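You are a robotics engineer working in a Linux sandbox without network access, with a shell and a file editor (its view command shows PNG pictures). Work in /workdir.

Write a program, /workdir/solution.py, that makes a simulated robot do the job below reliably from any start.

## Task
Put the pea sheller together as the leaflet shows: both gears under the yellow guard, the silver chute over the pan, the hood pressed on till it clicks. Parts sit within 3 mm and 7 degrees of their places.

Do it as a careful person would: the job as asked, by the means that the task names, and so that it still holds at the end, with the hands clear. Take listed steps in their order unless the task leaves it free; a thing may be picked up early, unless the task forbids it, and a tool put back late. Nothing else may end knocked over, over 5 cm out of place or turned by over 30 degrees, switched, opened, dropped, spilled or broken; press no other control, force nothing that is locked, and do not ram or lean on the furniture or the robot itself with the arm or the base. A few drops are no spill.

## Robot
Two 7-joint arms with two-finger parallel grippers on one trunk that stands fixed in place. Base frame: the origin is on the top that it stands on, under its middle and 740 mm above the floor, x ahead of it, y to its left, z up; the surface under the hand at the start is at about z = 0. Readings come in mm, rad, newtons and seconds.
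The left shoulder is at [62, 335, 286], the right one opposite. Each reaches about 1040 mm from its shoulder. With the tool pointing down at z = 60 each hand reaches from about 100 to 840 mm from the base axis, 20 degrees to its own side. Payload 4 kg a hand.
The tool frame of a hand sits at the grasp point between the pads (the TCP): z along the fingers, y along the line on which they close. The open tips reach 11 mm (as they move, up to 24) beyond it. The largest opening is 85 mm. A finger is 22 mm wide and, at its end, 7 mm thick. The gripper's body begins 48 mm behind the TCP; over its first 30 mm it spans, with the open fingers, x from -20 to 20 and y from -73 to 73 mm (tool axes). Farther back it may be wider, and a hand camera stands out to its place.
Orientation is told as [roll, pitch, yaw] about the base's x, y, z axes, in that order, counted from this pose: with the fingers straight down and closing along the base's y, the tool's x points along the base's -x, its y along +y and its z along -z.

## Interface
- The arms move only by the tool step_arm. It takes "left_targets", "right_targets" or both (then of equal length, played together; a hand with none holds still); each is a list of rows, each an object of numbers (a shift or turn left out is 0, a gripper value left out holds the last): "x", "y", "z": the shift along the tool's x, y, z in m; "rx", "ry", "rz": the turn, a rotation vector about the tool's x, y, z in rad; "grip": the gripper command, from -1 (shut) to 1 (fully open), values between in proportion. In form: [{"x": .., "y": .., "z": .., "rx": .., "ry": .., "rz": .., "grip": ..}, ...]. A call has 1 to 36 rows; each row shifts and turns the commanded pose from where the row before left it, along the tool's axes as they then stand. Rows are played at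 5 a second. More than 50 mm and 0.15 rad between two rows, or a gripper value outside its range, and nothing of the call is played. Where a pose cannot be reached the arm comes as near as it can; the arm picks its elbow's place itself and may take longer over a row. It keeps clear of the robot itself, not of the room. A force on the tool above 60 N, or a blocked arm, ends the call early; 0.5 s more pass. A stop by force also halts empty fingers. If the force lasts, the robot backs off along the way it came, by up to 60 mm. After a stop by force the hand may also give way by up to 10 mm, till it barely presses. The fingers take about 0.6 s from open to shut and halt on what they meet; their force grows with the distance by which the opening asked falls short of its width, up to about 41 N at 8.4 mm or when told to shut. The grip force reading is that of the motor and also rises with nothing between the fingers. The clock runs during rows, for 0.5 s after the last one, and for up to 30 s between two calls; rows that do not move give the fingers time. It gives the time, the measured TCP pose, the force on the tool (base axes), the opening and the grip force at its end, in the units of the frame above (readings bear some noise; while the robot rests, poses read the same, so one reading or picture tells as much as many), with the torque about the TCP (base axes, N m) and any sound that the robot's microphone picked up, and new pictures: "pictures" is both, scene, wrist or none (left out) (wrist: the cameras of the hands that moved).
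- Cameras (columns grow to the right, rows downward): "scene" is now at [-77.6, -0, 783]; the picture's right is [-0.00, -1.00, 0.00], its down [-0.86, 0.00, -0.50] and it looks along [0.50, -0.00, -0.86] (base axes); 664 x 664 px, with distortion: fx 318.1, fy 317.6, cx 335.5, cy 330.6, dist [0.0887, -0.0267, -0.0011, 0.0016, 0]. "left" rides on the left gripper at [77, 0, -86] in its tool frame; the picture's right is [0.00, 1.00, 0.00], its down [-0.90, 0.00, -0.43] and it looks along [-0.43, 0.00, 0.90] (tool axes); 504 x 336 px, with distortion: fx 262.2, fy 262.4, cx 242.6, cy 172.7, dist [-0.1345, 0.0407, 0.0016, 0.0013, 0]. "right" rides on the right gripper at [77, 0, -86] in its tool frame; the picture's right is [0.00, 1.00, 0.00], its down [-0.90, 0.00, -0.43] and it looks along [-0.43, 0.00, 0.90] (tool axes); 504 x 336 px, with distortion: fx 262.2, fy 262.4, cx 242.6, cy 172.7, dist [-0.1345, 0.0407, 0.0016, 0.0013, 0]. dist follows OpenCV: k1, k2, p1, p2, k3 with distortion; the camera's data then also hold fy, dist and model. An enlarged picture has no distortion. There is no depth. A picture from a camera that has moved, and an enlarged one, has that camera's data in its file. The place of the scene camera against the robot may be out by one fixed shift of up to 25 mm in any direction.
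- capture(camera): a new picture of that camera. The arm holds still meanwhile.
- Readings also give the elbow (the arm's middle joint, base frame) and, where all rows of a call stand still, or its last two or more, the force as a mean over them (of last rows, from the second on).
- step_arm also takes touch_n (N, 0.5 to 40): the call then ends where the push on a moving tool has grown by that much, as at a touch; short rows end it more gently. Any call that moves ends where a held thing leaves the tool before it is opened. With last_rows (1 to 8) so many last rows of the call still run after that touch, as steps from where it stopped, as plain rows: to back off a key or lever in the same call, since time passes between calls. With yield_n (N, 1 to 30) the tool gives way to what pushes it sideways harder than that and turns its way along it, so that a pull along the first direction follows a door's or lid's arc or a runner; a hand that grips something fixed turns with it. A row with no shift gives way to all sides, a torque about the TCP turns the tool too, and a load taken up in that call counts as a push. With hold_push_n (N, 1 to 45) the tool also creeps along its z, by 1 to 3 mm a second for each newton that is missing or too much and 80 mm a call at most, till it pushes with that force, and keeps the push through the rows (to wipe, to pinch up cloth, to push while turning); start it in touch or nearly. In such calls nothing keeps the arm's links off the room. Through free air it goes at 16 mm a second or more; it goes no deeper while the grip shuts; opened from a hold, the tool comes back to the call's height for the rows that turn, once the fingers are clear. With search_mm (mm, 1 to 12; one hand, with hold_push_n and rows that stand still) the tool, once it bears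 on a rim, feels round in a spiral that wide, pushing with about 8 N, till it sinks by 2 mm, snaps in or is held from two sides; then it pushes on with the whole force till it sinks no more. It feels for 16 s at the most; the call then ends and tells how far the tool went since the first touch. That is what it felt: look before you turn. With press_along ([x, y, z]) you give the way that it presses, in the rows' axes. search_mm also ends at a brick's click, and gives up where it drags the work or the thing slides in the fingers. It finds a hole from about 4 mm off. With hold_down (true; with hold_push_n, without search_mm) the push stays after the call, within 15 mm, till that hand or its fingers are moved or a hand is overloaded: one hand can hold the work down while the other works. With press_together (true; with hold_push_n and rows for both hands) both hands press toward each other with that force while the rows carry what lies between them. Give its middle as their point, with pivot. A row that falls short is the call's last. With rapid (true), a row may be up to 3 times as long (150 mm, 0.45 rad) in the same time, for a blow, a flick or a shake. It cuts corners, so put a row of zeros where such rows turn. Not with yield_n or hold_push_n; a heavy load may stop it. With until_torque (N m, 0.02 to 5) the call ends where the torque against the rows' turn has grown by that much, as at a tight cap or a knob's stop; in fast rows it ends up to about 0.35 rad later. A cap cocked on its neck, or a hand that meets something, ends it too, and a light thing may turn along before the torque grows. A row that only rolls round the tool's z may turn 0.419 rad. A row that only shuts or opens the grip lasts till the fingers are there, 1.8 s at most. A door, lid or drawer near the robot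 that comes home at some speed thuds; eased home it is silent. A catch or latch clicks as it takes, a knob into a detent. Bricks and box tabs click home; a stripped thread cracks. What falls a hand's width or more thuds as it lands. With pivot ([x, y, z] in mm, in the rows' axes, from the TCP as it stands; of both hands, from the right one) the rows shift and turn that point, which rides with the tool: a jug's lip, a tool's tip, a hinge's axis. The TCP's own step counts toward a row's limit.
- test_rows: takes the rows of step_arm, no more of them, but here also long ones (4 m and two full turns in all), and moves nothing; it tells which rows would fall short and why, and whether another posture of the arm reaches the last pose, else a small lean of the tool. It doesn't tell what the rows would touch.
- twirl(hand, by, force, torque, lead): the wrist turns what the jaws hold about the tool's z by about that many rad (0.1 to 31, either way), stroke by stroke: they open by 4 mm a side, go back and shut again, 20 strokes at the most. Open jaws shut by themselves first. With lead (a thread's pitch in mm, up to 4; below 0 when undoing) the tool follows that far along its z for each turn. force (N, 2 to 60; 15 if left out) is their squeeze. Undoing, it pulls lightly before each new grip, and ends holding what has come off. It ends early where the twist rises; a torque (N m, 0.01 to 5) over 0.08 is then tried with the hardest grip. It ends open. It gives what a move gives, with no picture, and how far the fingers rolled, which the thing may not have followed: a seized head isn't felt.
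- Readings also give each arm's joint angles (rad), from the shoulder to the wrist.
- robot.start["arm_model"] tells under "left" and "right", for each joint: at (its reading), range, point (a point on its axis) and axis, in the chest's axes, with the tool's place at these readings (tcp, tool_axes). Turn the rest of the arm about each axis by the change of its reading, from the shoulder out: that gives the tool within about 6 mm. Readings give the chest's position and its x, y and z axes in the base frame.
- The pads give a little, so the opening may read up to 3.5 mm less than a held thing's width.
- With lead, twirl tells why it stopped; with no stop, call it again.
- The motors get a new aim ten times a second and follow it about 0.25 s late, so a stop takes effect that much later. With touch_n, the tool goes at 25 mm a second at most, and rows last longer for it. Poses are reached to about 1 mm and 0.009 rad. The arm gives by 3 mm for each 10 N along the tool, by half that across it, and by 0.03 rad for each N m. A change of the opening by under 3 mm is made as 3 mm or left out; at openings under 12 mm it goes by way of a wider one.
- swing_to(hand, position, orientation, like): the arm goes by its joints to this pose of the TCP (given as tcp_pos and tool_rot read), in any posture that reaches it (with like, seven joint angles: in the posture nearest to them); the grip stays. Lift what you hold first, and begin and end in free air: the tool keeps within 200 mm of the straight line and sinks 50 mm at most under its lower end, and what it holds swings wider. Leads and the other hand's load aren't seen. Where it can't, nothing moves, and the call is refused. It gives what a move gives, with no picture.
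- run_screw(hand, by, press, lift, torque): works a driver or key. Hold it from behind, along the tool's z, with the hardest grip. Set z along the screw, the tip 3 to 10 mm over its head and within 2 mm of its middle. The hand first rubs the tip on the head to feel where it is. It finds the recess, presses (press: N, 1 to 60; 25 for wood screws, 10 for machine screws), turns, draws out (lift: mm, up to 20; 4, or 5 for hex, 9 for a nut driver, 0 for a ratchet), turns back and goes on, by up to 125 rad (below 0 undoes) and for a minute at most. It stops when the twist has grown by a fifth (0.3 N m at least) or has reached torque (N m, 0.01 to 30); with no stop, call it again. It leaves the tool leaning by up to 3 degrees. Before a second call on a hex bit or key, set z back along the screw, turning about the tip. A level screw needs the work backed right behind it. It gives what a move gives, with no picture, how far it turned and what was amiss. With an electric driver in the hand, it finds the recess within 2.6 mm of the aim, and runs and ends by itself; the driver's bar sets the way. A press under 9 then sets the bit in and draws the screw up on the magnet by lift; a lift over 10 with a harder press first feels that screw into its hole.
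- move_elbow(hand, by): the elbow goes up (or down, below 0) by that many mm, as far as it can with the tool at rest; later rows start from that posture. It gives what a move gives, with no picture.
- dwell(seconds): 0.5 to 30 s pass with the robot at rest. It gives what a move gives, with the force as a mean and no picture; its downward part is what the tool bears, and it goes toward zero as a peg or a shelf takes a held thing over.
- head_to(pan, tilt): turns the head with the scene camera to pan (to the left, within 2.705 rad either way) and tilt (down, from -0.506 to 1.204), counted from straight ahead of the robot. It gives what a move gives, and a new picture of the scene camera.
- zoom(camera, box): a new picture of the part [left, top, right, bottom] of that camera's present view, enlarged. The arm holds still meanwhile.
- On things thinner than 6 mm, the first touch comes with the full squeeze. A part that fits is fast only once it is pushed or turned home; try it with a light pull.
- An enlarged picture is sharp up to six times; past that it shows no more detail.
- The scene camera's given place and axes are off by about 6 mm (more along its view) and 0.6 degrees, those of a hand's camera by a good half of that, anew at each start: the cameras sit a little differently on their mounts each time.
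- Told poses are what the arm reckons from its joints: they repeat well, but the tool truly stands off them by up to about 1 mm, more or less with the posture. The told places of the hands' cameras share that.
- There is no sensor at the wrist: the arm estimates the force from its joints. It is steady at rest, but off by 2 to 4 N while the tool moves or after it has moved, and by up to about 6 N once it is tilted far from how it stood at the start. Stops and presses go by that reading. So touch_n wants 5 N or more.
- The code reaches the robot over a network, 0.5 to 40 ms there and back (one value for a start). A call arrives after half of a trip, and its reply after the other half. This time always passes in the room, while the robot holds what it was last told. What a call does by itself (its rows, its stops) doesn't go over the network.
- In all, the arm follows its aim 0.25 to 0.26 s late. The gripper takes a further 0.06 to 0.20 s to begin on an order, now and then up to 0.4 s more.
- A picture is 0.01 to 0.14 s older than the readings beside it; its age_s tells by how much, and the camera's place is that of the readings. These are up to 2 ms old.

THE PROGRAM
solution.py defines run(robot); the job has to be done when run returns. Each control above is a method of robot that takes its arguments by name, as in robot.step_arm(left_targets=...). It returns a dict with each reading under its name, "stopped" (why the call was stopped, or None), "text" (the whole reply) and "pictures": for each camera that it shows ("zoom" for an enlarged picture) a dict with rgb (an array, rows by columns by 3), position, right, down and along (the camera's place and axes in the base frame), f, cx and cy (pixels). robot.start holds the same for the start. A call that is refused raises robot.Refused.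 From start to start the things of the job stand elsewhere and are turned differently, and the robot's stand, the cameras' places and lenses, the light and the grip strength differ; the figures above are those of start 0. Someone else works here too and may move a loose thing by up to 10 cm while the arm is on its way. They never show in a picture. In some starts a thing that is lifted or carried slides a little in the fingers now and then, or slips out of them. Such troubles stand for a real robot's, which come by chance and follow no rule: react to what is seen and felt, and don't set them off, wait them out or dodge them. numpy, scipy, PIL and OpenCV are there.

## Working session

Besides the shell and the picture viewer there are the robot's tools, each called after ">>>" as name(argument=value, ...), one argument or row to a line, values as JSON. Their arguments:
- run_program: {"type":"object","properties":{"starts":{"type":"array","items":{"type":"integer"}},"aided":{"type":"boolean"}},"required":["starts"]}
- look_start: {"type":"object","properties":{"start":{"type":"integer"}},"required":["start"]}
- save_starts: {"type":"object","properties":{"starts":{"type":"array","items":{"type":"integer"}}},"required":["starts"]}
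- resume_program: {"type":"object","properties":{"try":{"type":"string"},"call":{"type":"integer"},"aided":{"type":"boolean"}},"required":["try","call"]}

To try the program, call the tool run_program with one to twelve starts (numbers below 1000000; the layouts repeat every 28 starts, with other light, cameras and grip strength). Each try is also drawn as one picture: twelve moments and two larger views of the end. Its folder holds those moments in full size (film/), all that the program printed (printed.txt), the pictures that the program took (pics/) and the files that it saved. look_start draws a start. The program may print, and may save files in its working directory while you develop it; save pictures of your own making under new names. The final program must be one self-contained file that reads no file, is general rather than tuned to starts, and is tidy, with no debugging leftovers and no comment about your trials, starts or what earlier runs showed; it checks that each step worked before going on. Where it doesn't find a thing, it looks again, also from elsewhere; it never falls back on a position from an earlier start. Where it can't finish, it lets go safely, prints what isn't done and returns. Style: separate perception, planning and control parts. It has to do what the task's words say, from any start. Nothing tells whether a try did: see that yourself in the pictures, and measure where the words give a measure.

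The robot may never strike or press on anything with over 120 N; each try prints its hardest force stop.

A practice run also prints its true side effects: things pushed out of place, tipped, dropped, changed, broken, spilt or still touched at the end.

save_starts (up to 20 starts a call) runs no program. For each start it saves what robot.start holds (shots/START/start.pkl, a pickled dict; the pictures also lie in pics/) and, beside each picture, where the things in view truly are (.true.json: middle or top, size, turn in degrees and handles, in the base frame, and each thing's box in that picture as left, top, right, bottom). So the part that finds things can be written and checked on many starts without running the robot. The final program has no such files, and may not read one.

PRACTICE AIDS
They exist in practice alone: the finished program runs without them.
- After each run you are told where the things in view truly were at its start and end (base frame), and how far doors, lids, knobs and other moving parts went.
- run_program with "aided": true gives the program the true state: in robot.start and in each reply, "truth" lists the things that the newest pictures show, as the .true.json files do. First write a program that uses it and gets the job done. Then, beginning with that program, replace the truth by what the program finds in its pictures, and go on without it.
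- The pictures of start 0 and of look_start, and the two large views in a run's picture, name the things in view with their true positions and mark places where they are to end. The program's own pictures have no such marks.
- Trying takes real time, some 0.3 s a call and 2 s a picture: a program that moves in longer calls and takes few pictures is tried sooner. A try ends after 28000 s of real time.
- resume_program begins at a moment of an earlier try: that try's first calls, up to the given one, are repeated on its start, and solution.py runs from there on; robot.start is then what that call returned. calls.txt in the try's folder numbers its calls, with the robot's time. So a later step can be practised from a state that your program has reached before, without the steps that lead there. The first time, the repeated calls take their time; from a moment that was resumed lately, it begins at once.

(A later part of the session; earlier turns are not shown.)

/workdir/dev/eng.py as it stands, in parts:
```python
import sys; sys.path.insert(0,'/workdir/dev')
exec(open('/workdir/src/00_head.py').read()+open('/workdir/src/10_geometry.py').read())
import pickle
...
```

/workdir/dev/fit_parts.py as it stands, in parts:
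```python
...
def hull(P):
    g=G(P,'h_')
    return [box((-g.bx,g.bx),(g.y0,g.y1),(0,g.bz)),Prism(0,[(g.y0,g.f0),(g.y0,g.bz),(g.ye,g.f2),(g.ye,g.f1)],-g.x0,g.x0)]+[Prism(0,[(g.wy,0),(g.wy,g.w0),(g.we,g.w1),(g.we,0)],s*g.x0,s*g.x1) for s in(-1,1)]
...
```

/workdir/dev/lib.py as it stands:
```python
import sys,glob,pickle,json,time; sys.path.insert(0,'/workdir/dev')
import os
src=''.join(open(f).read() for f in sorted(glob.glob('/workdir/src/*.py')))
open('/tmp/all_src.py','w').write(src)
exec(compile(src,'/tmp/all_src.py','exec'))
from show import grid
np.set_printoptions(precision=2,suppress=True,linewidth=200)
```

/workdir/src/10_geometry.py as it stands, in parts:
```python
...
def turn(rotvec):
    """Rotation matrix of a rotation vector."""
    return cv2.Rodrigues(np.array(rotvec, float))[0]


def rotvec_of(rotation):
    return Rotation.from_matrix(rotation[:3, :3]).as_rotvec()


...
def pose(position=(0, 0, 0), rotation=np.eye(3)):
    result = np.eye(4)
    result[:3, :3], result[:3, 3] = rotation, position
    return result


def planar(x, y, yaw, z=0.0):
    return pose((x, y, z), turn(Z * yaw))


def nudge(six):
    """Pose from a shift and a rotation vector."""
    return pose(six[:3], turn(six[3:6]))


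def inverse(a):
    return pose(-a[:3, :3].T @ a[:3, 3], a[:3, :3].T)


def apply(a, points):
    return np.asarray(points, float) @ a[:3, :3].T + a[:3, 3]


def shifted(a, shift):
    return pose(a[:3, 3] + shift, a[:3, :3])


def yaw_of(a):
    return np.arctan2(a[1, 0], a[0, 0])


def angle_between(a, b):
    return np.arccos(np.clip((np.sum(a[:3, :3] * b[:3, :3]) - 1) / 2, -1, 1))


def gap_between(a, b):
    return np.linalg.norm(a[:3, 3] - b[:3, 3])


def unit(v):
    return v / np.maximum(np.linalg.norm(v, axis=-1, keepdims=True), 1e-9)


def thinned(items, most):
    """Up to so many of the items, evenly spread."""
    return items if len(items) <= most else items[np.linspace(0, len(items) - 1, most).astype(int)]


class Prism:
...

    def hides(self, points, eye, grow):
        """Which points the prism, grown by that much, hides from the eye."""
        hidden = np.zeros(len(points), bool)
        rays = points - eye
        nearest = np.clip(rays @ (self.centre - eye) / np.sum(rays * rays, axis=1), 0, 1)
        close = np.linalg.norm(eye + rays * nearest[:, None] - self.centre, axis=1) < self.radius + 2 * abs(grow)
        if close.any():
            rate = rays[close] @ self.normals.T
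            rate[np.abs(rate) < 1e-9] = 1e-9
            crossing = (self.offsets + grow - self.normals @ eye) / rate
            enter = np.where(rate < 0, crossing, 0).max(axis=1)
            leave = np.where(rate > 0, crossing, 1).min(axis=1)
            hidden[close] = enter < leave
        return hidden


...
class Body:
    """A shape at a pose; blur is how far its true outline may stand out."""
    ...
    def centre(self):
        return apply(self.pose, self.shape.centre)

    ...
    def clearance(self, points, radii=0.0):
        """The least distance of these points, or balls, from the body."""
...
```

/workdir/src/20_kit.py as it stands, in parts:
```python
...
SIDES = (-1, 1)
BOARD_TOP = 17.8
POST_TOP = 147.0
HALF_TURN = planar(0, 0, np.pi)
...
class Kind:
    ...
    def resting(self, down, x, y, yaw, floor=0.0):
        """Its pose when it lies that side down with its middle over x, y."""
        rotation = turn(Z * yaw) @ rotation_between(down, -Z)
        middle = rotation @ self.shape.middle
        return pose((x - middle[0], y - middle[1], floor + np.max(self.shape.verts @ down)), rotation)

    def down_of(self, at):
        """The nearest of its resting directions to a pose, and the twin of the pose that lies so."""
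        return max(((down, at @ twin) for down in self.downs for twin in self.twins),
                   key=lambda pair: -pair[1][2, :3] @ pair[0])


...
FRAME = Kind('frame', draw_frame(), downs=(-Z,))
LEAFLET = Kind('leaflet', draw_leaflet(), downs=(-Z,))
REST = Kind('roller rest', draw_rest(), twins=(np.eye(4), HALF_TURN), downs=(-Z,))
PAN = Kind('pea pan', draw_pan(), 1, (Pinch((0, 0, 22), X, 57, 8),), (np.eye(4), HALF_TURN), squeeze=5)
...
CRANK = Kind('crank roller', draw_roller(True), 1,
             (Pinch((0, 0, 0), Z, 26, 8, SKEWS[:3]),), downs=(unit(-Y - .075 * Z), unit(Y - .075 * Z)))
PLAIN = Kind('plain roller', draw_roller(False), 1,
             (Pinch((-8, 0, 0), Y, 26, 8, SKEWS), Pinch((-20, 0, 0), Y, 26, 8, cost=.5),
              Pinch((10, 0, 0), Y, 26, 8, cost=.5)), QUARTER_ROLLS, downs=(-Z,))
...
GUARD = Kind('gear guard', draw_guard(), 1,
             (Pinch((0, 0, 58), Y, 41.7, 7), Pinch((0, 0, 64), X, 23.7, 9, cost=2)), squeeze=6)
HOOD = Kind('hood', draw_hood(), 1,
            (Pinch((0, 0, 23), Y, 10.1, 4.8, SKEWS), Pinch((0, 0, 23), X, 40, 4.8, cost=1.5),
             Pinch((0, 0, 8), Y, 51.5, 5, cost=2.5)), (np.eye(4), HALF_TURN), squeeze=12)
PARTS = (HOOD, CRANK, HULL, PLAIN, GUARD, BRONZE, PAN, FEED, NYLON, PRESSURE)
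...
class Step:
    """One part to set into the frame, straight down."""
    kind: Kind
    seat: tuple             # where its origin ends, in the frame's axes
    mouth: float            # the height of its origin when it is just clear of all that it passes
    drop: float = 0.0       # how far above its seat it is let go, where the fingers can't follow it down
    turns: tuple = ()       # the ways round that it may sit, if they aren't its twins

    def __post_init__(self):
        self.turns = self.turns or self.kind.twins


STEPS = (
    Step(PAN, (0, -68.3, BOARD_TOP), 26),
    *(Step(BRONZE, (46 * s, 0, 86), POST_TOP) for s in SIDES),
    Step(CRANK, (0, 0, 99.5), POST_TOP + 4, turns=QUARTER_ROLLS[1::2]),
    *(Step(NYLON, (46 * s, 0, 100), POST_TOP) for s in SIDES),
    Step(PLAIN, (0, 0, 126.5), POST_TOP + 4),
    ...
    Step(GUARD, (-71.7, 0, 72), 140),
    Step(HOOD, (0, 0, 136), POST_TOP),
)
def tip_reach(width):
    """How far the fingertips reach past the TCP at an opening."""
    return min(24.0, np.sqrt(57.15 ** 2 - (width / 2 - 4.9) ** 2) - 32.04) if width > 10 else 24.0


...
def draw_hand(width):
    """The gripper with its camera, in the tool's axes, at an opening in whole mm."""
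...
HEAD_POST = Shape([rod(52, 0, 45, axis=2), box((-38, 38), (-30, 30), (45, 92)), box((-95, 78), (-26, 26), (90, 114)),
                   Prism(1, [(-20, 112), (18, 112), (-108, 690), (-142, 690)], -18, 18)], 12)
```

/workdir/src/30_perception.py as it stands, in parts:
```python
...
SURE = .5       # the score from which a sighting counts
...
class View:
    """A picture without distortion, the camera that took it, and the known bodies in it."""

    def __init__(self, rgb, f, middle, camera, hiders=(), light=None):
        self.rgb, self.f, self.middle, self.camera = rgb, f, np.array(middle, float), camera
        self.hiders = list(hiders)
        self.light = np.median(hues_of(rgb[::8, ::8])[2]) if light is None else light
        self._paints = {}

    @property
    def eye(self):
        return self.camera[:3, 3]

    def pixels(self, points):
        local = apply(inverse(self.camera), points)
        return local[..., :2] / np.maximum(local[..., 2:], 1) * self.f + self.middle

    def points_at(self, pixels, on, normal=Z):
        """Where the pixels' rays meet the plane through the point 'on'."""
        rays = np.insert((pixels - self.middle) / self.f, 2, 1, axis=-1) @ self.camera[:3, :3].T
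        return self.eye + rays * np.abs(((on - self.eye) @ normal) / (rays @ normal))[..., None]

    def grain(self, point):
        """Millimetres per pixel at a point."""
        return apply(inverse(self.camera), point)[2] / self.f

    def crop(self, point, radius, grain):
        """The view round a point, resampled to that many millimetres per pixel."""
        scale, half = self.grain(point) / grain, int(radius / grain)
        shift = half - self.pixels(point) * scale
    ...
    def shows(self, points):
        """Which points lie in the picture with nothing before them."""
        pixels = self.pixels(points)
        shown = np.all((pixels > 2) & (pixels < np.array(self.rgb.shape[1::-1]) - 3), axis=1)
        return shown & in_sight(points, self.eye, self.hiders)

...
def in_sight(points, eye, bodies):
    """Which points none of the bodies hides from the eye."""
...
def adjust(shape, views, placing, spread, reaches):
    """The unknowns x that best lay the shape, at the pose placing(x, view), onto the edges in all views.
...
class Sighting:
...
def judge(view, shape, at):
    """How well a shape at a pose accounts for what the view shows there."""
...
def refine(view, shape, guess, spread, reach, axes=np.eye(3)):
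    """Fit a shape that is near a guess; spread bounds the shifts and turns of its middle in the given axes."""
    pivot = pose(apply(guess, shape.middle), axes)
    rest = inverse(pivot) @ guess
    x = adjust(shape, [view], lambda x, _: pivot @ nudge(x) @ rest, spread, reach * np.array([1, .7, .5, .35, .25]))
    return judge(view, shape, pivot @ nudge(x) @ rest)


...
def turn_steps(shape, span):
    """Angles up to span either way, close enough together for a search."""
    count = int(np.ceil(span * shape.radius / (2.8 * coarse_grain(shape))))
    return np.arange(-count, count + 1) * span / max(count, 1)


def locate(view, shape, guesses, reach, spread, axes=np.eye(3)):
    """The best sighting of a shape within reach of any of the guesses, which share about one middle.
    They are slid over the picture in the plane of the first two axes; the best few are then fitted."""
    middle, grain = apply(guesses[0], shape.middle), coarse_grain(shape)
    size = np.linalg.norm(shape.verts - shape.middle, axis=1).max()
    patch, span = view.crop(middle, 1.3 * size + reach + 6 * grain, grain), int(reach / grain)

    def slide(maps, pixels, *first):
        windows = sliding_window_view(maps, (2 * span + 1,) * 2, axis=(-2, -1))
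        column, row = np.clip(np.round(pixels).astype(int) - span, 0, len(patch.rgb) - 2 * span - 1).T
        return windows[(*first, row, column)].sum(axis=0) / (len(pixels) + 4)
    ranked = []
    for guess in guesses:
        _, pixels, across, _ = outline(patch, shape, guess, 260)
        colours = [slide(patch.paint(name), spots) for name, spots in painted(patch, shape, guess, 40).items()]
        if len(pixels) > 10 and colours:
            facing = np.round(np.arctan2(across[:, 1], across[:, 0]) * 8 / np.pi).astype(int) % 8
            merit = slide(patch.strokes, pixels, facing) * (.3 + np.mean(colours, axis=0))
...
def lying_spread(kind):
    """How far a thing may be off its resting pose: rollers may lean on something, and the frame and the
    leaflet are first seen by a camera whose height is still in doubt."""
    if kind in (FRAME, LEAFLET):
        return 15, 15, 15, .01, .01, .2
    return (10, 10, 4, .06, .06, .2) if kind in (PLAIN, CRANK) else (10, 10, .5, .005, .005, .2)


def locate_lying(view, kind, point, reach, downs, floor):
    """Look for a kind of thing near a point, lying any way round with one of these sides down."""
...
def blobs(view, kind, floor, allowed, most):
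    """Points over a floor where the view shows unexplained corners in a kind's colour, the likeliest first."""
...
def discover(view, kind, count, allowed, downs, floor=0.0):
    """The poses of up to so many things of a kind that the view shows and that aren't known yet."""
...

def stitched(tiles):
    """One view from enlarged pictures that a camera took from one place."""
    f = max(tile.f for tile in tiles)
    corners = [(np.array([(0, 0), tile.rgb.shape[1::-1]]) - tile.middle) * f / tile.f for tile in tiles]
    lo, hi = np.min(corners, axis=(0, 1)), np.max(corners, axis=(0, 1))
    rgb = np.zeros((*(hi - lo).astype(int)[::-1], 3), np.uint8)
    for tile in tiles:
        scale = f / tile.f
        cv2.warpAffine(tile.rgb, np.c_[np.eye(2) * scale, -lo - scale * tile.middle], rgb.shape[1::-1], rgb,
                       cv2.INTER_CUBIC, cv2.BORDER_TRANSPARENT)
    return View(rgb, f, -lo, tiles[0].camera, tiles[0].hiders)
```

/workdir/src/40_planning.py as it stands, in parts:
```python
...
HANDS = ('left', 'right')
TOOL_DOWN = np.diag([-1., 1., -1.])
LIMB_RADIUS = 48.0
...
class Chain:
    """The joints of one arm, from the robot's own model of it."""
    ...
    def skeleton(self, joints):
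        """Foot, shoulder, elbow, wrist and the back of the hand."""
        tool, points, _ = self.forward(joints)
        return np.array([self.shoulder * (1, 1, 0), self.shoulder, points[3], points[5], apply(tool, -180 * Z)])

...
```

View /workdir/view/a.png

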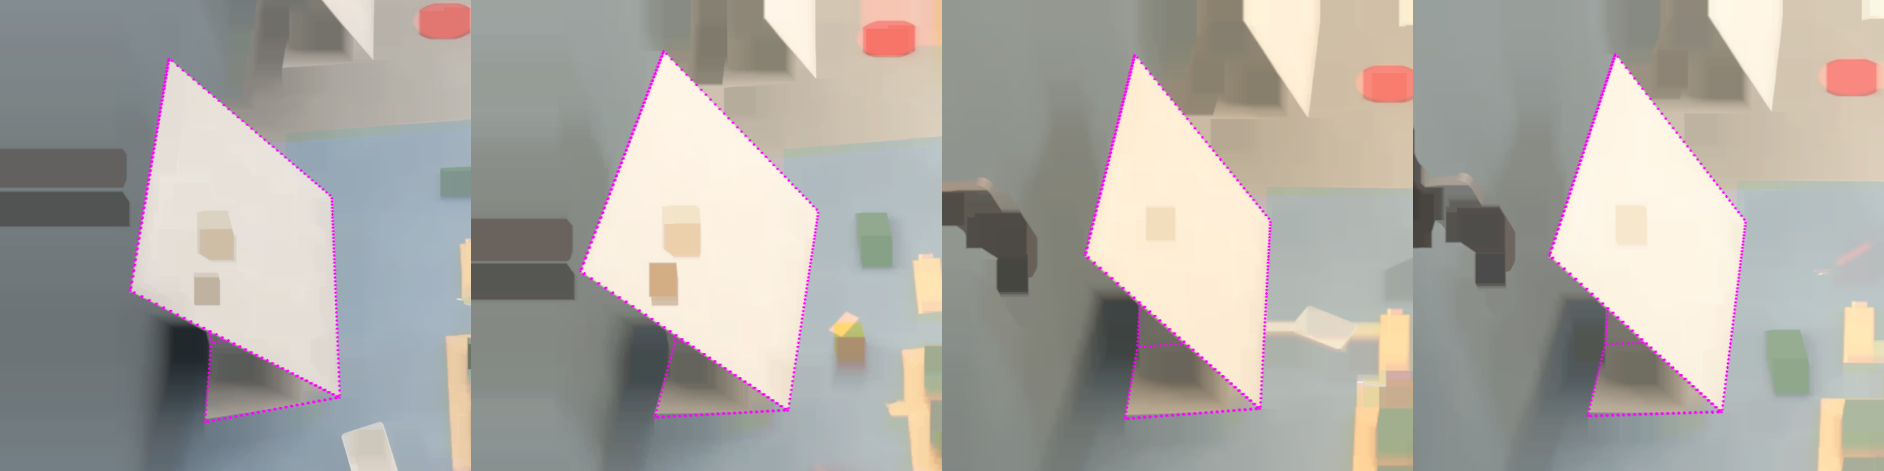

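```bash
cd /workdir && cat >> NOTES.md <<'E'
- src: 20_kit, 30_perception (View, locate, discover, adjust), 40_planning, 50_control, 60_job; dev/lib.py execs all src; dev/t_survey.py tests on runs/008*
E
python - <<'E'
s=open('src/30_perception.py').read()
s=s.replace('''    patch, span = view.crop(middle, 1.3 * size + reach + 6 * grain, grain), int(reach / grain)

    def slide(maps, pixels, *first):
        windows = sliding_window_view(maps, (2 * span + 1,) * 2, axis=(-2, -1))
''','''    patch = view.crop(middle, 1.3 * size + np.max(reach) + 6 * grain, grain)
    span = (np.ones(2) * reach / grain).astype(int)

    def slide(maps, pixels, *first):
        windows = sliding_window_view(maps, 2 * span[::-1] + 1, axis=(-2, -1))
''')
s=s.replace('''    """The best sighting of a shape within reach of any of the guesses, which share about one middle.
    They are slid over the picture in the plane of the first two axes; the best few are then fitted."""''','''    """The best sighting of a shape within reach (across and down the picture) of any of the guesses, which
    share about one middle. They are slid in the plane of the first two axes; the best few are then fitted."""''')
s=s.replace('''def stitched(tiles):''','''def discover_leaflet(view, allowed):
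    """The leaflet's pose, or None. Its print is wiped from the picture, as it would only mislead."""
    blank = cv2.morphologyEx(cv2.blur(view.rgb, (3, 3)), cv2.MORPH_CLOSE, np.ones((35, 35), np.uint8))
    blank = View(blank, view.f, view.middle, view.camera, view.hiders, view.light)
    sightings = [locate_lying(blank, LEAFLET, point, 180, LEAFLET.downs, 0) for point in blobs(view, LEAFLET, 0, allowed, 3)]
    best = max(sightings, key=lambda seen: seen.score, default=Sighting(None))
    return best.pose if best.score > SURE - .1 else None


def lookalikes(kind, at):
    """The pose, and those that a poor view may have taken for it."""
    if kind is GUARD:
        return [at, at @ pose(kind.shape.centre) @ HALF_TURN @ pose(-kind.shape.centre)]
    if kind is CRANK:
        return [at, at @ pose(rotation=turn(X * (np.pi + np.sign(at[2, 1]) * .15)))]
    return [at]


def turned_about(at, point, rotvec):
    return pose(point, turn(rotvec)) @ pose(-point) @ at


def locate_near(view, kind, at, reach):
    """Look for a lying thing that was last seen at a pose."""
    middle = apply(at, kind.shape.middle)
    guesses = [turned_about(alike, middle, Z * yaw) for alike in lookalikes(kind, at)
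               for yaw in turn_steps(kind.shape, .3)]
    return locate(view, kind.shape, guesses, reach, lying_spread(kind))


def locate_held(view, kind, tool, grip):
    """Look for a part between the pads, where it may have slid or swung since it was at 'grip' in the tool's axes."""
    axes, pads = tool[:3, :3], apply(tool, 16 * Z)
    alikes = lookalikes(kind, tool @ grip) if kind is GUARD else [tool @ grip]
    guesses = [shifted(turned_about(alike, pads, axes[:, 1] * swing), axes[:, 2] * slide) for alike in alikes
               for swing in turn_steps(kind.shape, .4) for slide in (0, -3, 3, 6, 9)]
    return locate(view, kind.shape, guesses, (1.5, 10), (3, .4, 3, .015, .1, .015), axes)


def locate_seated(view, kind, seat):
    """Look for a part at its seat, or caught somewhat above it."""
    guesses = [shifted(seat, Z * height) for height in (0, 3, 6, 10, 15)]
    return locate(view, kind.shape, guesses, 2.5, (1.5, 1.5, 1.5, .05, .05, .03))


def calibrate(views, frame, spread):
    """The frame's pose, and the hand camera's error on its mount, from that camera's views of the frame."""
    def placing(x, view):
        return view.camera @ inverse(nudge(x[6:])) @ inverse(view.camera) @ frame @ nudge(x[:6])
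    x = adjust(FRAME.shape, views, placing, (*spread, 3, 3, 3, .008, .008, .008), (5, 4, 3, 2, 1.5, 1, 1, .7))
    score = np.mean([judge(view, FRAME.shape, placing(x, view)).score for view in views])
    return frame @ nudge(x[:6]), nudge(x[6:]), score


def stitched(tiles):''')
open('src/30_perception.py','w').write(s)
s=open('src/20_kit.py').read()
s=s.replace('''    turns: tuple = ()  ''','''    lean: float = .3        # how far from upright the hand may be that sets it
    turns: tuple = ()  ''').replace("Step(PAN, (0, -68.3, BOARD_TOP), 26)","Step(PAN, (0, -68.3, BOARD_TOP), 26, lean=1.)").replace("Step(HOOD, (0, 0, 136), POST_TOP)","Step(HOOD, (0, 0, 136), POST_TOP, lean=1.25)")
open('src/20_kit.py','w').write(s)
E
cat >> src/40_planning.py <<'E'


@dataclass(eq=False)
class Thing(Body):
    kind: Kind = None


def thing_at(kind, at):
    return Thing(kind.shape, at, kind=kind)


class Bench:
    """What is known of the table and of the things on it."""

    def __init__(self, spots):
        self.frame = None
        self.loose, self.seated = [], []
        self.ground = [spot[:2] for spot in spots]

    def bodies(self, but=None):
        return [body for body in (self.frame, *self.loose, *self.seated) if body not in (None, but)]

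    def add(self, kind, at):
        thing = thing_at(kind, at)
        self.loose.append(thing)
        self.ground.append(thing.centre[:2])

    def missing(self, kind):
        return kind.count - sum(thing.kind is kind for thing in self.loose + self.seated)

    def on_board(self, points):
        local, board = apply(inverse(self.frame.pose), points), FRAME.shape
        return np.all((local[..., :2] > board.lo[:2]) & (local[..., :2] < board.hi[:2]), axis=-1)


def depth_within(hull, points):
    """How far the points lie inside a convex outline on the table."""
    return -np.max(points[:, :2] @ hull.equations[:, :2].T + hull.equations[:, 2], axis=1)


@dataclass(eq=False)
class Grasp:
    pinch: Pinch
    closing: np.ndarray     # the tool's pose in the part's axes as the jaws begin to close
    held: np.ndarray        # the same once the part has turned square with the pads
    cost: float


@dataclass(eq=False)
class Load:
    kind: Kind
    grip: np.ndarray        # the part's pose in the tool's axes
    width: float


@dataclass(eq=False)
class Transfer:
    """How to bring a thing to its seat or, where that can't be done at once, to a better place on the table."""
    arm: object
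    thing: Thing
    grasp: Grasp
    opening: float
    path: list              # from where the hand is to where it looks at the thing
    target: np.ndarray
    final: bool


def grasps_of(kind, down):
    """All grasps of a part that lies with that side down."""
    floor = np.max(kind.shape.verts @ down)
    for pinch in kind.pinches:
        if abs(pinch.axis @ down) > .2:
            continue
        point = np.array(pinch.point, float)
        sink = unit(down - pinch.axis * (pinch.axis @ down))
        depth = min(pinch.depth, floor - point @ down - 3.2)
        for side, tilt, skew in itertools.product(SIDES, np.radians(np.arange(-66, 67, 11)), pinch.skews):
            across = side * pinch.axis
            ahead = np.cross(across, sink)
            along = sink * np.cos(tilt) + ahead * np.sin(tilt)
            tips = point + sink * (depth - 11 * abs(np.sin(tilt))) + ahead * 7 * np.sin(tilt)
            held = pose(tips - along * tip_reach(pinch.width), np.c_[np.cross(across, along), across, along])
            cost = pinch.cost + 1.2 * abs(tilt) + 3 * abs(skew)
            yield Grasp(pinch, turned_about(held, point, down * skew), held, cost)


def lean_of(tool):
    return np.arccos(np.clip(-tool[2, 2], -1, 1))


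def spin_between(a, b):
    """The turn about the upright that takes one pose nearest to the other."""
    change = b[:3, :3] @ a[:3, :3].T
    return np.arctan2(change[1, 0] - change[0, 1], change[0, 0] + change[1, 1])


def backed(tool, distance):
    return tool @ pose(-distance * Z)


def between(start, goal, longest, widest=.145):
    """Poses along the straight way to the goal, no more than so far and so wide apart."""
    rotvec = rotvec_of(inverse(start) @ goal)
    count = int(max(1, np.ceil(gap_between(start, goal) / longest), np.ceil(np.linalg.norm(rotvec) / widest)))
    return [pose(start[:3, 3] + (goal - start)[:3, 3] * share, start[:3, :3] @ turn(rotvec * share))
            for share in np.arange(1, count + 1) / count]


def crossing(corners, start, goal, spin):
    """Waypoints along a line through the corners, on which the tool spins about the upright as it tilts."""
    tilt = rotvec_of(start[:3, :3].T @ turn(-Z * spin) @ goal[:3, :3])
    lengths = np.cumsum(np.r_[0, np.linalg.norm(np.diff(corners, axis=0), axis=1) + 1])
    knots = lengths / lengths[-1]
    count = max(1, int(np.ceil((abs(spin) + np.linalg.norm(tilt)) / .8)))
    return [pose([np.interp(share, knots, column) for column in np.transpose(corners)],
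                 turn(Z * spin * share) @ start[:3, :3] @ turn(tilt * share))
            for share in np.unique(np.round(np.r_[knots, np.arange(count) / count], 3))]


@functools.cache
def feelers(shape, most):
    """Points that stand for a shape in tests for collisions."""
    return np.vstack([shape.verts, thinned(shape.points, most), thinned(shape.skin, most)])


LOOK_BACK = 90.0        # how far short of a grasp the hand stops to look
HOVER = 14.0            # how far above the mouth of its seat a part is looked at


class Planner:
    """Finds grasps and routes that keep clear of all that is known. 'confirm' asks the robot about a path."""

    def __init__(self, arms, bench, confirm):
        self.arms, self.bench, self.confirm = arms, bench, confirm
        self.air = [point[:2] for arm in arms for point in (*arm.chain.skeleton(arm.joints), arm.home[:3, 3])]

    def obstacles(self, arm, but=None):
        others = [body for other in self.arms if other is not arm for body in other.bodies()]
        return self.bench.bodies(but) + others + [Body(HEAD_POST, np.eye(4))]

    def hand_clearance(self, tool, width, obstacles, load=None, most=1500):
        points = feelers(draw_hand(round(width)), most)
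        if load:
            points = np.vstack([points, apply(load.grip, feelers(load.kind.shape, most))])
        points = apply(tool, points)
        lo, hi = points.min(0), points.max(0)
        near = [body for body in obstacles if np.all(body.bounds[0] < hi + 30) and np.all(body.bounds[1] > lo - 30)]
        return min([lo[2], 30.0] + [body.clearance(points) for body in near])

    def limbs_clear(self, arm, joints, obstacles, room):
        bones = arm.chain.skeleton(joints)[1:]
        balls = np.vstack([np.linspace(a, b, 8) for a, b in zip(bones, bones[1:])])[2:]
        lo, hi = balls.min(0) - 80, balls.max(0) + 80
        near = [body for body in obstacles if np.all(body.bounds[0] < hi) and np.all(body.bounds[1] > lo)]
        return (lo[2] > -15 and depth_within(room, bones).min() > -70
                and all(body.clearance(balls, LIMB_RADIUS) > 8 for body in near))

    def trace(self, arm, joints, waypoints, width=None, load=None, margin=0.0, but=None):
        """The joints after a path, or None if it is out of reach or blocked. Without a width the hand isn't tested."""
        obstacles = self.obstacles(arm, but)
        own = obstacles + arm.bodies()[:1]
        room = ConvexHull(self.air + self.bench.ground)
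        for start, goal in zip(waypoints, waypoints[1:]):
            for tool in between(start, goal, 30, .15):
                joints = arm.chain.follow(joints, tool)
                if joints is None or not self.limbs_clear(arm, joints, obstacles, room):
                    return None
                if width is not None and self.hand_clearance(tool, width, own, load, 150) < margin:
                    return None
        return joints

    def routes(self, arm, joints, start, goal, width, load=None, but=None):
        """Ways through free air, each with the joints at its end: up, across and down, the lowest first."""
        if gap_between(start, goal) < 45 and angle_between(start, goal) < .5:
            end = self.trace(arm, joints, [start, goal], width, None, 1, but)
            if end is not None:
                yield [goal], end
        points = feelers(draw_hand(round(width)), 150)
        if load:
            points = np.vstack([points, apply(load.grip, feelers(load.kind.shape, 150))])
        hang = max(-np.min(points @ tool[2, :3]) for tool in (start, goal))
        spin = spin_between(start, goal)
        spins = (spin, spin - np.copysign(2 * np.pi, spin))
        for turning, detour, height in itertools.product(spins, (False, True), (105, 172, 290)):
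            up, over = (shifted(tool, Z * max(0, height + hang - tool[2, 3])) for tool in (start, goal))
            hub = np.r_[320, .4 * arm.chain.shoulder[1], max(up[2, 3], over[2, 3])]
            across = crossing([up[:3, 3]] + [hub] * detour + [over[:3, 3]], start, goal, turning)
            end = self.trace(arm, joints, [start, up], but=but)
            if end is not None:
                end = self.trace(arm, end, across, width, load, 15, but)
            if end is not None:
                end = self.trace(arm, end, [over, goal], width, load, 2, but)
            if end is not None and np.all(np.abs(end[::2]) < arm.chain.limits[::2, 1] - .15):
                yield across + [goal], end

    def route(self, arm, goal):
        """A way from where the hand is to a pose, or None."""
        for path, _ in self.routes(arm, arm.joints, arm.tool, goal, arm.width, arm.load):
            if self.confirm(arm, path):
                return path
        return None

    @staticmethod
    def strain(arm, tool):
        """A cost for a pose that rises toward the ends of the arm's reach."""
        reach = np.linalg.norm(apply(tool, arm.chain.wrist) - arm.chain.shoulder)
        if not 258 < reach < arm.chain.span - 8:
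            return np.inf
        return reach / 1500 + max(0, 310 - reach) / 100 + max(0, reach - arm.chain.span + 50) / 40

    def opening_for(self, arm, thing, grasp):
        """How wide to open for a grasp, or None if there is no room for it."""
        obstacles = self.obstacles(arm, thing) + arm.bodies()[:1]
        tool, width = thing.pose @ grasp.closing, grasp.pinch.width
        askew = angle_between(grasp.closing, grasp.held)
        if self.hand_clearance(tool, width, obstacles) < 1.5:
            return None
        if askew > .05:
            squared = apply(tool @ inverse(grasp.held), feelers(thing.shape, 150))
            if min(body.clearance(squared) for body in obstacles) < 2:
                return None
        for spare, margin in ((22, 2.5), (14, 2.5), (8, 1.5)):
            opening = min(85, width + spare + 40 * askew)
            ways = (tool, backed(tool, 25), backed(tool, 55), shifted(tool, 30 * Z), shifted(tool, 70 * Z))
            if (self.hand_clearance(tool, opening, [thing]) > 1.5
                    and all(self.hand_clearance(at, opening, obstacles) > margin for at in ways)):
                return opening
        return None

    def picks(self, things):
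        """All grasps of these things that are within reach, with their costs."""
        for thing in things:
            down, thing.pose = thing.kind.down_of(thing.pose)
            for grasp, arm in itertools.product(grasps_of(thing.kind, down), self.arms):
                tool = thing.pose @ grasp.closing
                cost = grasp.cost + self.strain(arm, tool) + .08 * abs(spin_between(arm.tool, tool))
                if cost < np.inf:
                    at_hand = gap_between(arm.tool, backed(tool, LOOK_BACK)) < 30
                    yield cost - .4 * at_hand, arm, thing, grasp

    def seat_poses(self, step, frame):
        return [frame @ pose(step.seat) @ way for way in step.turns]

    def can_seat(self, arm, step, target, held, width):
        """Whether the hand has room to set a part at its seat and to let go of it."""
        tool = shifted(target @ held, Z * step.drop)
        obstacles = [self.bench.frame, *self.bench.seated]
        return (lean_of(tool) < step.lean and self.strain(arm, tool) < np.inf
                and all(self.hand_clearance(shifted(tool, Z * up), width + spare, obstacles) > .8
                        for up, spare in ((0, 0), (0, 8), (12, 8), (30, 8))))

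    def carry(self, arm, thing, grasp, opening, target, hover, final):
        """A transfer by this grasp, if the arm can make all of it."""
        tool, load = thing.pose @ grasp.closing, Load(thing.kind, inverse(grasp.held), grasp.pinch.width)
        look, lifted, above = backed(tool, LOOK_BACK), shifted(tool, 25 * Z), shifted(target @ grasp.held, Z * hover)
        for path, joints in itertools.islice(self.routes(arm, arm.joints, arm.tool, look, opening), 2):
            joints = self.trace(arm, joints, [look, tool, lifted], but=thing)
            if joints is None:
                continue
            for onward, end in itertools.islice(self.routes(arm, joints, lifted, above, load.width, load, thing), 2):
                if (self.trace(arm, end, [above, target @ grasp.held], but=thing) is not None
                        and self.confirm(arm, path + [tool] + onward + [target @ grasp.held])):
                    return Transfer(arm, thing, grasp, opening, path, target, final)
        return None

    def direct(self, step, picks):
        """A transfer straight into the frame."""
        options = []
        for (cost, arm, thing, grasp), target in itertools.product(picks, self.seat_poses(step, self.bench.frame.pose)):
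            tool = target @ grasp.held
            if lean_of(tool) < step.lean:
                cost += lean_of(tool) + self.strain(arm, tool) + .08 * abs(spin_between(thing.pose @ grasp.held, tool))
                options.append((cost, arm, thing, grasp, target))
        for _, arm, thing, grasp, target in sorted(options, key=lambda option: option[0]):
            if self.can_seat(arm, step, target, grasp.held, grasp.pinch.width):
                opening = self.opening_for(arm, thing, grasp)
                hover = step.mouth + HOVER - step.seat[2]
                transfer = opening and self.carry(arm, thing, grasp, opening, target, hover, True)
                if transfer:
                    return transfer
        return None

    def spots(self, arm, load, down, near, but=None):
        """Free places on the table where the hand can lay its load that side down, and take it again from above."""
        kind, held = load.kind, inverse(load.grip)
        if self.hand_clearance(kind.resting(down, 0, 0, 0) @ held, load.width, []) < 2:
            return
        grid = np.stack(np.meshgrid(np.arange(140, 720, 35), np.arange(-490, 500, 35)), axis=-1).reshape(-1, 2)
        reach = np.min([np.linalg.norm(grid - other.chain.shoulder[:2], axis=1) for other in self.arms], axis=0)
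        inside = depth_within(ConvexHull(self.bench.ground), grid) > .6 * kind.shape.radius
        grid = grid[inside & (reach > 290) & (reach < 650)]
        obstacles = self.obstacles(arm, but) + arm.bodies()[:1]
        upright = [grasp for grasp in grasps_of(kind, down) if grasp.cost == 0 or kind.downs[0] is not down]
        for x, y in grid[np.argsort(np.linalg.norm(grid - near[:2, 3], axis=1))]:
            if min(body.clearance(np.array([(x, y, 10.)]), 18) for body in obstacles) < 20:
                continue
            poses = [kind.resting(down, x, y, yaw) for yaw in np.arange(12) * np.pi / 6]
            for at in sorted(poses, key=lambda at: angle_between(at @ held, near)):
                points = apply(at, feelers(kind.shape, 150))
                if (self.strain(arm, at @ held) < .6 and min(body.clearance(points) for body in obstacles) > 18
                        and self.hand_clearance(shifted(at @ held, 12 * Z), load.width + 20, obstacles, most=150) > 10
                        and self.hand_clearance(at @ held, load.width + 20, obstacles, most=150) > 1.5
                        and any(self.hand_clearance(shifted(at @ grasp.held, 5 * Z), 85, obstacles, most=150) > 8
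                                for grasp in upright[:30])):
                    yield at

    def indirect(self, picks):
        """A transfer to a place on the table from which the part is easier to take, turned upright if it isn't."""
        options = []
        for cost, arm, thing, grasp in picks:
            kind, now = thing.kind, thing.kind.down_of(thing.pose)[0]
            for down, twin in itertools.product(kind.downs, kind.twins):
                tool = kind.resting(down, 0, 0, 0) @ twin @ grasp.held
                gain = kind.readiness(down) - kind.readiness(now)
                if abs(tool[2, 1]) < .2 and lean_of(tool) < 1.2 and (gain > .3 or down is now):
                    turned = Grasp(grasp.pinch, grasp.closing, grasp.held, grasp.cost)
                    options.append((cost + lean_of(tool) - 6 * gain, arm, thing, turned, down, twin))
        for _, arm, thing, grasp, down, twin in sorted(options, key=lambda option: option[0]):
            opening = self.opening_for(arm, thing, grasp)
            if opening:
                load = Load(thing.kind, inverse(twin @ grasp.held), grasp.pinch.width)
                for spot in itertools.islice(self.spots(arm, load, down, thing.pose @ grasp.closing, thing), 0, 12, 4):
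                    transfer = self.carry(arm, thing, grasp, opening, spot @ twin, 25, False)
                    if transfer:
                        return transfer
        return None

    def transfer(self, step, things):
        picks = list(self.picks(things))
        return self.direct(step, picks) or self.indirect(picks)

    def lookouts(self, arm, target, distance, bearings):
        """Poses from which the hand's camera looks at a point, turned by these angles from its shoulder's line."""
        toward = target - arm.chain.shoulder
        for bearing, tilt in bearings:
            tool = pose(rotation=turn(Z * (np.arctan2(toward[1], toward[0]) + bearing)) @ TOOL_DOWN @ turn(Y * tilt))
            yield shifted(tool, target - apply(tool @ arm.mount, distance * Z))
E
python - <<'E'
s=open('/workdir/src/40_planning.py').read()
s=s.replace('''                    turned = Grasp(grasp.pinch, grasp.closing, grasp.held, grasp.cost)
                    options.append((cost + lean_of(tool) - 6 * gain, arm, thing, turned, down, twin))''','''                    options.append((cost + lean_of(tool) - 6 * gain, arm, thing, grasp, down, twin))''')
s=s.replace("upright = [grasp for grasp in grasps_of(kind, down) if grasp.cost == 0 or kind.downs[0] is not down]","easiest = sorted(grasps_of(kind, down), key=lambda grasp: grasp.cost)[:2]").replace("for grasp in upright[:30])","for grasp in easiest)")
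open('/workdir/src/40_planning.py','w').write(s)
s=open('/workdir/src/10_geometry.py').read()
s=s.replace('''    def hides(self, points, eye, grow):
        back = inverse(self.pose)''','''    @property
    def bounds(self):
        """The lowest and the highest corner of a box round it."""
        half = np.abs(self.pose[:3, :3]) @ (self.shape.hi - self.shape.centre)
        return self.centre - half, self.centre + half

    def near(self, lo, hi):
        """Whether it may reach into the box between these corners."""
        least, most = self.bounds
        return (least < hi).all() and (most > lo).all()

    def hides(self, points, eye, grow):
        back = inverse(self.pose)''')
open('/workdir/src/10_geometry.py','w').write(s)
s=open('/workdir/src/40_planning.py').read()
s=s.replace('''        near = [body for body in obstacles if np.all(body.bounds[0] < hi + 30) and np.all(body.bounds[1] > lo - 30)]
        return min([lo[2], 30.0] + [body.clearance(points) for body in near])''','''        return min([lo[2], 20.0] + [body.clearance(points) for body in obstacles if body.near(lo - 20, hi + 20)])''')
s=s.replace('''        near = [body for body in obstacles if np.all(body.bounds[0] < hi) and np.all(body.bounds[1] > lo)]
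''','').replace("> 8 for body in near))","> 8 for body in obstacles if body.near(lo, hi)))")
open('/workdir/src/40_planning.py','w').write(s)
s=open('/workdir/src/20_kit.py').read()
s=s.replace('''    def down_of(self, at):''','''    def readiness(self, down):
        """1 for a side down from which it can go into the frame as it lies, and less the more it has to be turned."""
        return 1.0 if self is CRANK else max(-twin[2, :3] @ down for twin in self.twins)

    def down_of(self, at):''')
open('/workdir/src/20_kit.py','w').write(s)
E
cat > src/50_control.py <<'E'


# =============================================================================================
# Control: the arms and the cameras
# =============================================================================================

def tool_pose(position, angles):
    return pose(position, Rotation.from_euler('xyz', angles).as_matrix() @ TOOL_DOWN)


def camera_pose(picture):
    axes = np.c_[picture['right'], picture['down'], picture['along']]
    return pose(picture['position'], Rotation.from_matrix(axes).as_matrix())


class Arm:
    """One arm: what was last read of it, and what it holds."""

    def __init__(self, name, start):
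        self.name = name
        self.chain = Chain(start['arm_model'][name], pose(start['chest position'], np.transpose(start['chest axes'])))
        self.home = pose((330, .94 * self.chain.shoulder[1], 430), TOOL_DOWN)
        self.load = None
        self.read(start)
        self.mount = inverse(self.tool) @ camera_pose(start['pictures'][name])

    def read(self, reply):
        self.tool = tool_pose(reply[f'{self.name}_tcp_pos'], reply[f'{self.name}_tool_rot'])
        self.joints = np.array(reply[f'{self.name}_joint angles'], float)
        self.width = float(np.clip(reply[f'{self.name}_gripper_width'], 0, 85))
        self.force = np.array(reply[f'{self.name}_force'], float)
        self._bodies = None

    def bodies(self):
        self._bodies = self._bodies or self.chain.bodies(self.joints, self.width, 8)
        return self._bodies

    def hand(self):
        return Body(draw_hand(round(self.load.width if self.load else self.width)), self.tool, .8)

    def held(self):
        return Body(self.load.kind.shape, self.tool @ self.load.grip, 1)


class Rig:
    """The robot's controls, in poses instead of rows."""

    def __init__(self, robot):
        self.robot = robot
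        self.arms = [Arm(name, robot.start) for name in HANDS]
        self.heard = ''

    def call(self, control, **arguments):
        reply = getattr(self.robot, control)(**arguments)
        for arm in self.arms:
            if f'{arm.name}_tcp_pos' in reply:
                arm.read(reply)
        self.heard += str(reply.get('sound') or '')
        return reply

    @staticmethod
    def rows(start, poses):
        steps = [inverse(a) @ b for a, b in zip([start] + poses, poses)]
        return [dict(zip(('x', 'y', 'z', 'rx', 'ry', 'rz'), map(float, np.r_[step[:3, 3] / 1000, rotvec_of(step)])))
                for step in steps]

    def reaches(self, arm, waypoints):
        """Whether the robot says that the arm can follow a path."""
        try:
            reply = self.robot.test_rows(**{f'{arm.name}_targets': self.rows(arm.tool, waypoints[:36])})
        except self.robot.Refused:
            return False
        return 'fall short' not in reply['text']

    def play(self, arm, poses, **options):
        """Go through the poses, one a row; whether that ended unhindered."""
        rows = self.rows(arm.tool, poses)
        for first in range(0, len(rows), 36):
            reply = self.call('step_arm', **{f'{arm.name}_targets': rows[first:first + 36]}, **options)
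            if reply['stopped']:
                return False
        return True

    def travel(self, arm, waypoints, stride=48):
        """Go along straight lines through free air, halting at corners; whether the hand got there."""
        poses, ends = [], [arm.tool] + waypoints
        for index, (start, goal) in enumerate(zip(ends, waypoints)):
            if gap_between(start, goal) > .02 or angle_between(start, goal) > .001:
                poses += between(start, goal, stride)
                onward = ends[min(index + 2, len(waypoints))] - goal
                if gap_between(start, goal) > 8 and unit((goal - start)[:3, 3]) @ unit(onward[:3, 3]) < .8:
                    poses.append(goal)
        return (self.play(arm, poses or waypoints[-1:])
                and gap_between(arm.tool, waypoints[-1]) < 6 and angle_between(arm.tool, waypoints[-1]) < .05)

    def feel(self, arm, goal, stride, touch):
        """Go slowly to a pose, and stop if the push on the tool grows by 'touch' newtons."""
        return self.play(arm, between(arm.tool, goal, stride), touch_n=touch)

    def set_jaws(self, arm, width):
        self.call('step_arm', **{f'{arm.name}_targets': [{'grip': float(np.clip(width / 42.5 - 1, -1, 1))}]})

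    def press(self, arm, newtons, seconds):
        """Push along the tool with that force."""
        self.call('step_arm', **{f'{arm.name}_targets': [{'z': 0.0}] * round(5 * seconds)}, hold_push_n=newtons)


class Cameras:
    """Takes enlarged pictures, with each camera's pose corrected by what has been learnt of its error."""

    def __init__(self, rig, bench):
        self.rig, self.bench = rig, bench
        self.lenses = rig.robot.start['pictures']
        self.errors = {name: np.eye(4) for name in self.lenses}

    def frame_of(self, name, camera, points):
        """The box in a camera's plain picture that holds these points."""
        lens = self.lenses[name]
        local = apply(inverse(camera @ self.errors[name]), points)
        flat = np.clip(local[:, :2] / np.maximum(local[:, 2:], 1), -1.1, 1.1)
        squared = np.sum(flat ** 2, axis=1, keepdims=True)
        first, second = lens.get('dist', (0, 0))[:2]
        pixels = flat * (1 + first * squared + second * squared ** 2) * lens['f'] + (lens['cx'], lens['cy'])
        size = np.array(lens['rgb'].shape[1::-1])
        lo, hi = np.clip(pixels.min(0), 0, size), np.clip(pixels.max(0), 0, size)
        extent = size * np.clip(np.max((hi - lo) / size), .22, 1)
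        corner = np.clip((lo + hi - extent) / 2, 0, size - extent)
        return corner, extent

    def take(self, name, corner, extent, hiders):
        size = np.tile(self.lenses[name]['rgb'].shape[1::-1], 2)
        frame = np.clip(np.r_[corner, corner + extent], 0, size)
        picture = self.rig.call('zoom', camera=name, box=[int(side) for side in frame])['pictures']['zoom']
        return View(picture['rgb'], picture['f'], (picture['cx'], picture['cy']),
                    camera_pose(picture) @ self.errors[name], hiders)

    def tiled(self, name, corner, extent, hiders):
        return stitched([self.take(name, corner + extent / 2 * np.array(tile) - 4, extent / 2 + 8, hiders)
                         for tile in itertools.product((0, 1), repeat=2)])

    def robot_bodies(self, but=None):
        return [Body(HEAD_POST, np.eye(4), 4)] + [body for arm in self.rig.arms if arm is not but for body in arm.bodies()]

    def overview(self):
        """The whole table, as the scene camera sees it."""
        corners = np.array([(x, y, 0) for x in (-40, 1090) for y in (-560, 520)])
        return self.tiled('scene', *self.frame_of('scene', camera_pose(self.lenses['scene']), corners), self.robot_bodies())

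    def all_round(self, arm):
        """All that a hand's camera sees."""
        size = np.array(self.lenses[arm.name]['rgb'].shape[1::-1])
        return self.tiled(arm.name, np.zeros(2), size, self.robot_bodies(arm) + arm.bodies()[:1] + [arm.hand()])

    def close_up(self, arm, points, margin, but=None):
        """The space round these points, as a hand's camera sees it."""
        around = (np.asarray(points)[:, None] + margin * np.vstack([np.eye(3), -np.eye(3)])).reshape(-1, 3)
        hiders = [arm.hand(), Body(HEAD_POST, np.eye(4), 2), arm.bodies()[0], *self.bench.bodies(but)]
        return self.take(arm.name, *self.frame_of(arm.name, arm.tool @ arm.mount, around), hiders)
E
cat > src/60_job.py <<'E'


# =============================================================================================
# The job
# =============================================================================================

class Setback(Exception):
    """Something went wrong that another attempt may mend."""


class Stuck(Exception):
    """The job can't go on."""


class Job:
    def __init__(self, robot):
        self.rig = Rig(robot)
        self.arms = self.rig.arms
        self.bench = Bench([arm.chain.shoulder for arm in self.arms])
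        self.cameras = Cameras(self.rig, self.bench)
        self.planner = Planner(self.arms, self.bench, self.rig.reaches)
        self.rejected = []

    # ---- moving about ----

    def follow(self, arm, path, stride=48):
        arrived = self.rig.travel(arm, path, stride)
        self.check_load(arm)
        if not arrived:
            raise Setback(f'the {arm.name} hand fell short of where it was sent')

    def go(self, arm, goal):
        path = self.planner.route(arm, goal)
        if path is None:
            raise Setback(f'the {arm.name} hand has no clear way')
        self.follow(arm, path)

    def check_load(self, arm):
        if arm.load and arm.width < arm.load.width - 4.2:
            name, arm.load = arm.load.kind.name, None
            raise Setback(f'the {name} slipped out of the fingers')

    def park(self, arm):
        if gap_between(arm.tool, arm.home) > 10:
            self.go(arm, arm.home)

    def clear_way_for(self, arm):
        for other in self.arms:
            if other is not arm:
                self.park(other)

    # ---- finding things ----

    def in_reach(self, points):
        reach = np.min([np.linalg.norm(points[:, :2] - arm.chain.shoulder[:2], axis=1) for arm in self.arms], axis=0)
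        return (reach < 1080) & (points[:, 0] > -80)

    def overview(self):
        for arm in self.arms:
            self.park(arm)
        return self.cameras.overview()

    def find_frame(self):
        view = self.overview()
        found = discover(view, FRAME, 1, self.in_reach, FRAME.downs)
        if not found:
            raise Stuck('the frame is not in sight')
        self.bench.frame = Body(FRAME.shape, planar(*found[0][:2, 3], yaw_of(found[0])))
        self.bench.ground.append(found[0][:2, 3])
        self.find_leaflet(view)

    def find_leaflet(self, view):
        self.bench.loose = [thing for thing in self.bench.loose if thing.kind is not LEAFLET]
        at = discover_leaflet(view, self.in_reach)
        if at is not None:
            self.bench.loose.append(Thing(LEAFLET.shape, planar(*at[:2, 3], yaw_of(at)), 6, LEAFLET))

    def calibrate(self, arm, first):
        """Look at the frame from all sides, to learn where it is and how the hand's camera sits on its mount."""
        frame, views = self.bench.frame, []
        for bearing in ((0, 0), (-1.2, .3), (-2.4, -.2), (-3.4, .1)):
            lookout = next(self.planner.lookouts(arm, apply(frame.pose, 75 * Z), 290, [bearing]))
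            path = self.planner.route(arm, lookout)
            if path is None:
                continue
            self.follow(arm, path)
            views.append(self.cameras.close_up(arm, [apply(frame.pose, 70 * Z)], 135, but=frame))
            if first and len(views) == 1:
                seen = locate_near(views[0], FRAME, frame.pose, 50)
                if seen.score < SURE:
                    raise Setback("the hand's camera doesn't find the frame")
                frame.pose = planar(*seen.pose[:2, 3], yaw_of(seen.pose))
        spread = (6, 6, .3, .002, .002, .03) if first else (.5, .5, .3, .002, .002, .003)
        at, error, score = calibrate(views, frame.pose, spread) if len(views) > 1 else (None, None, 0)
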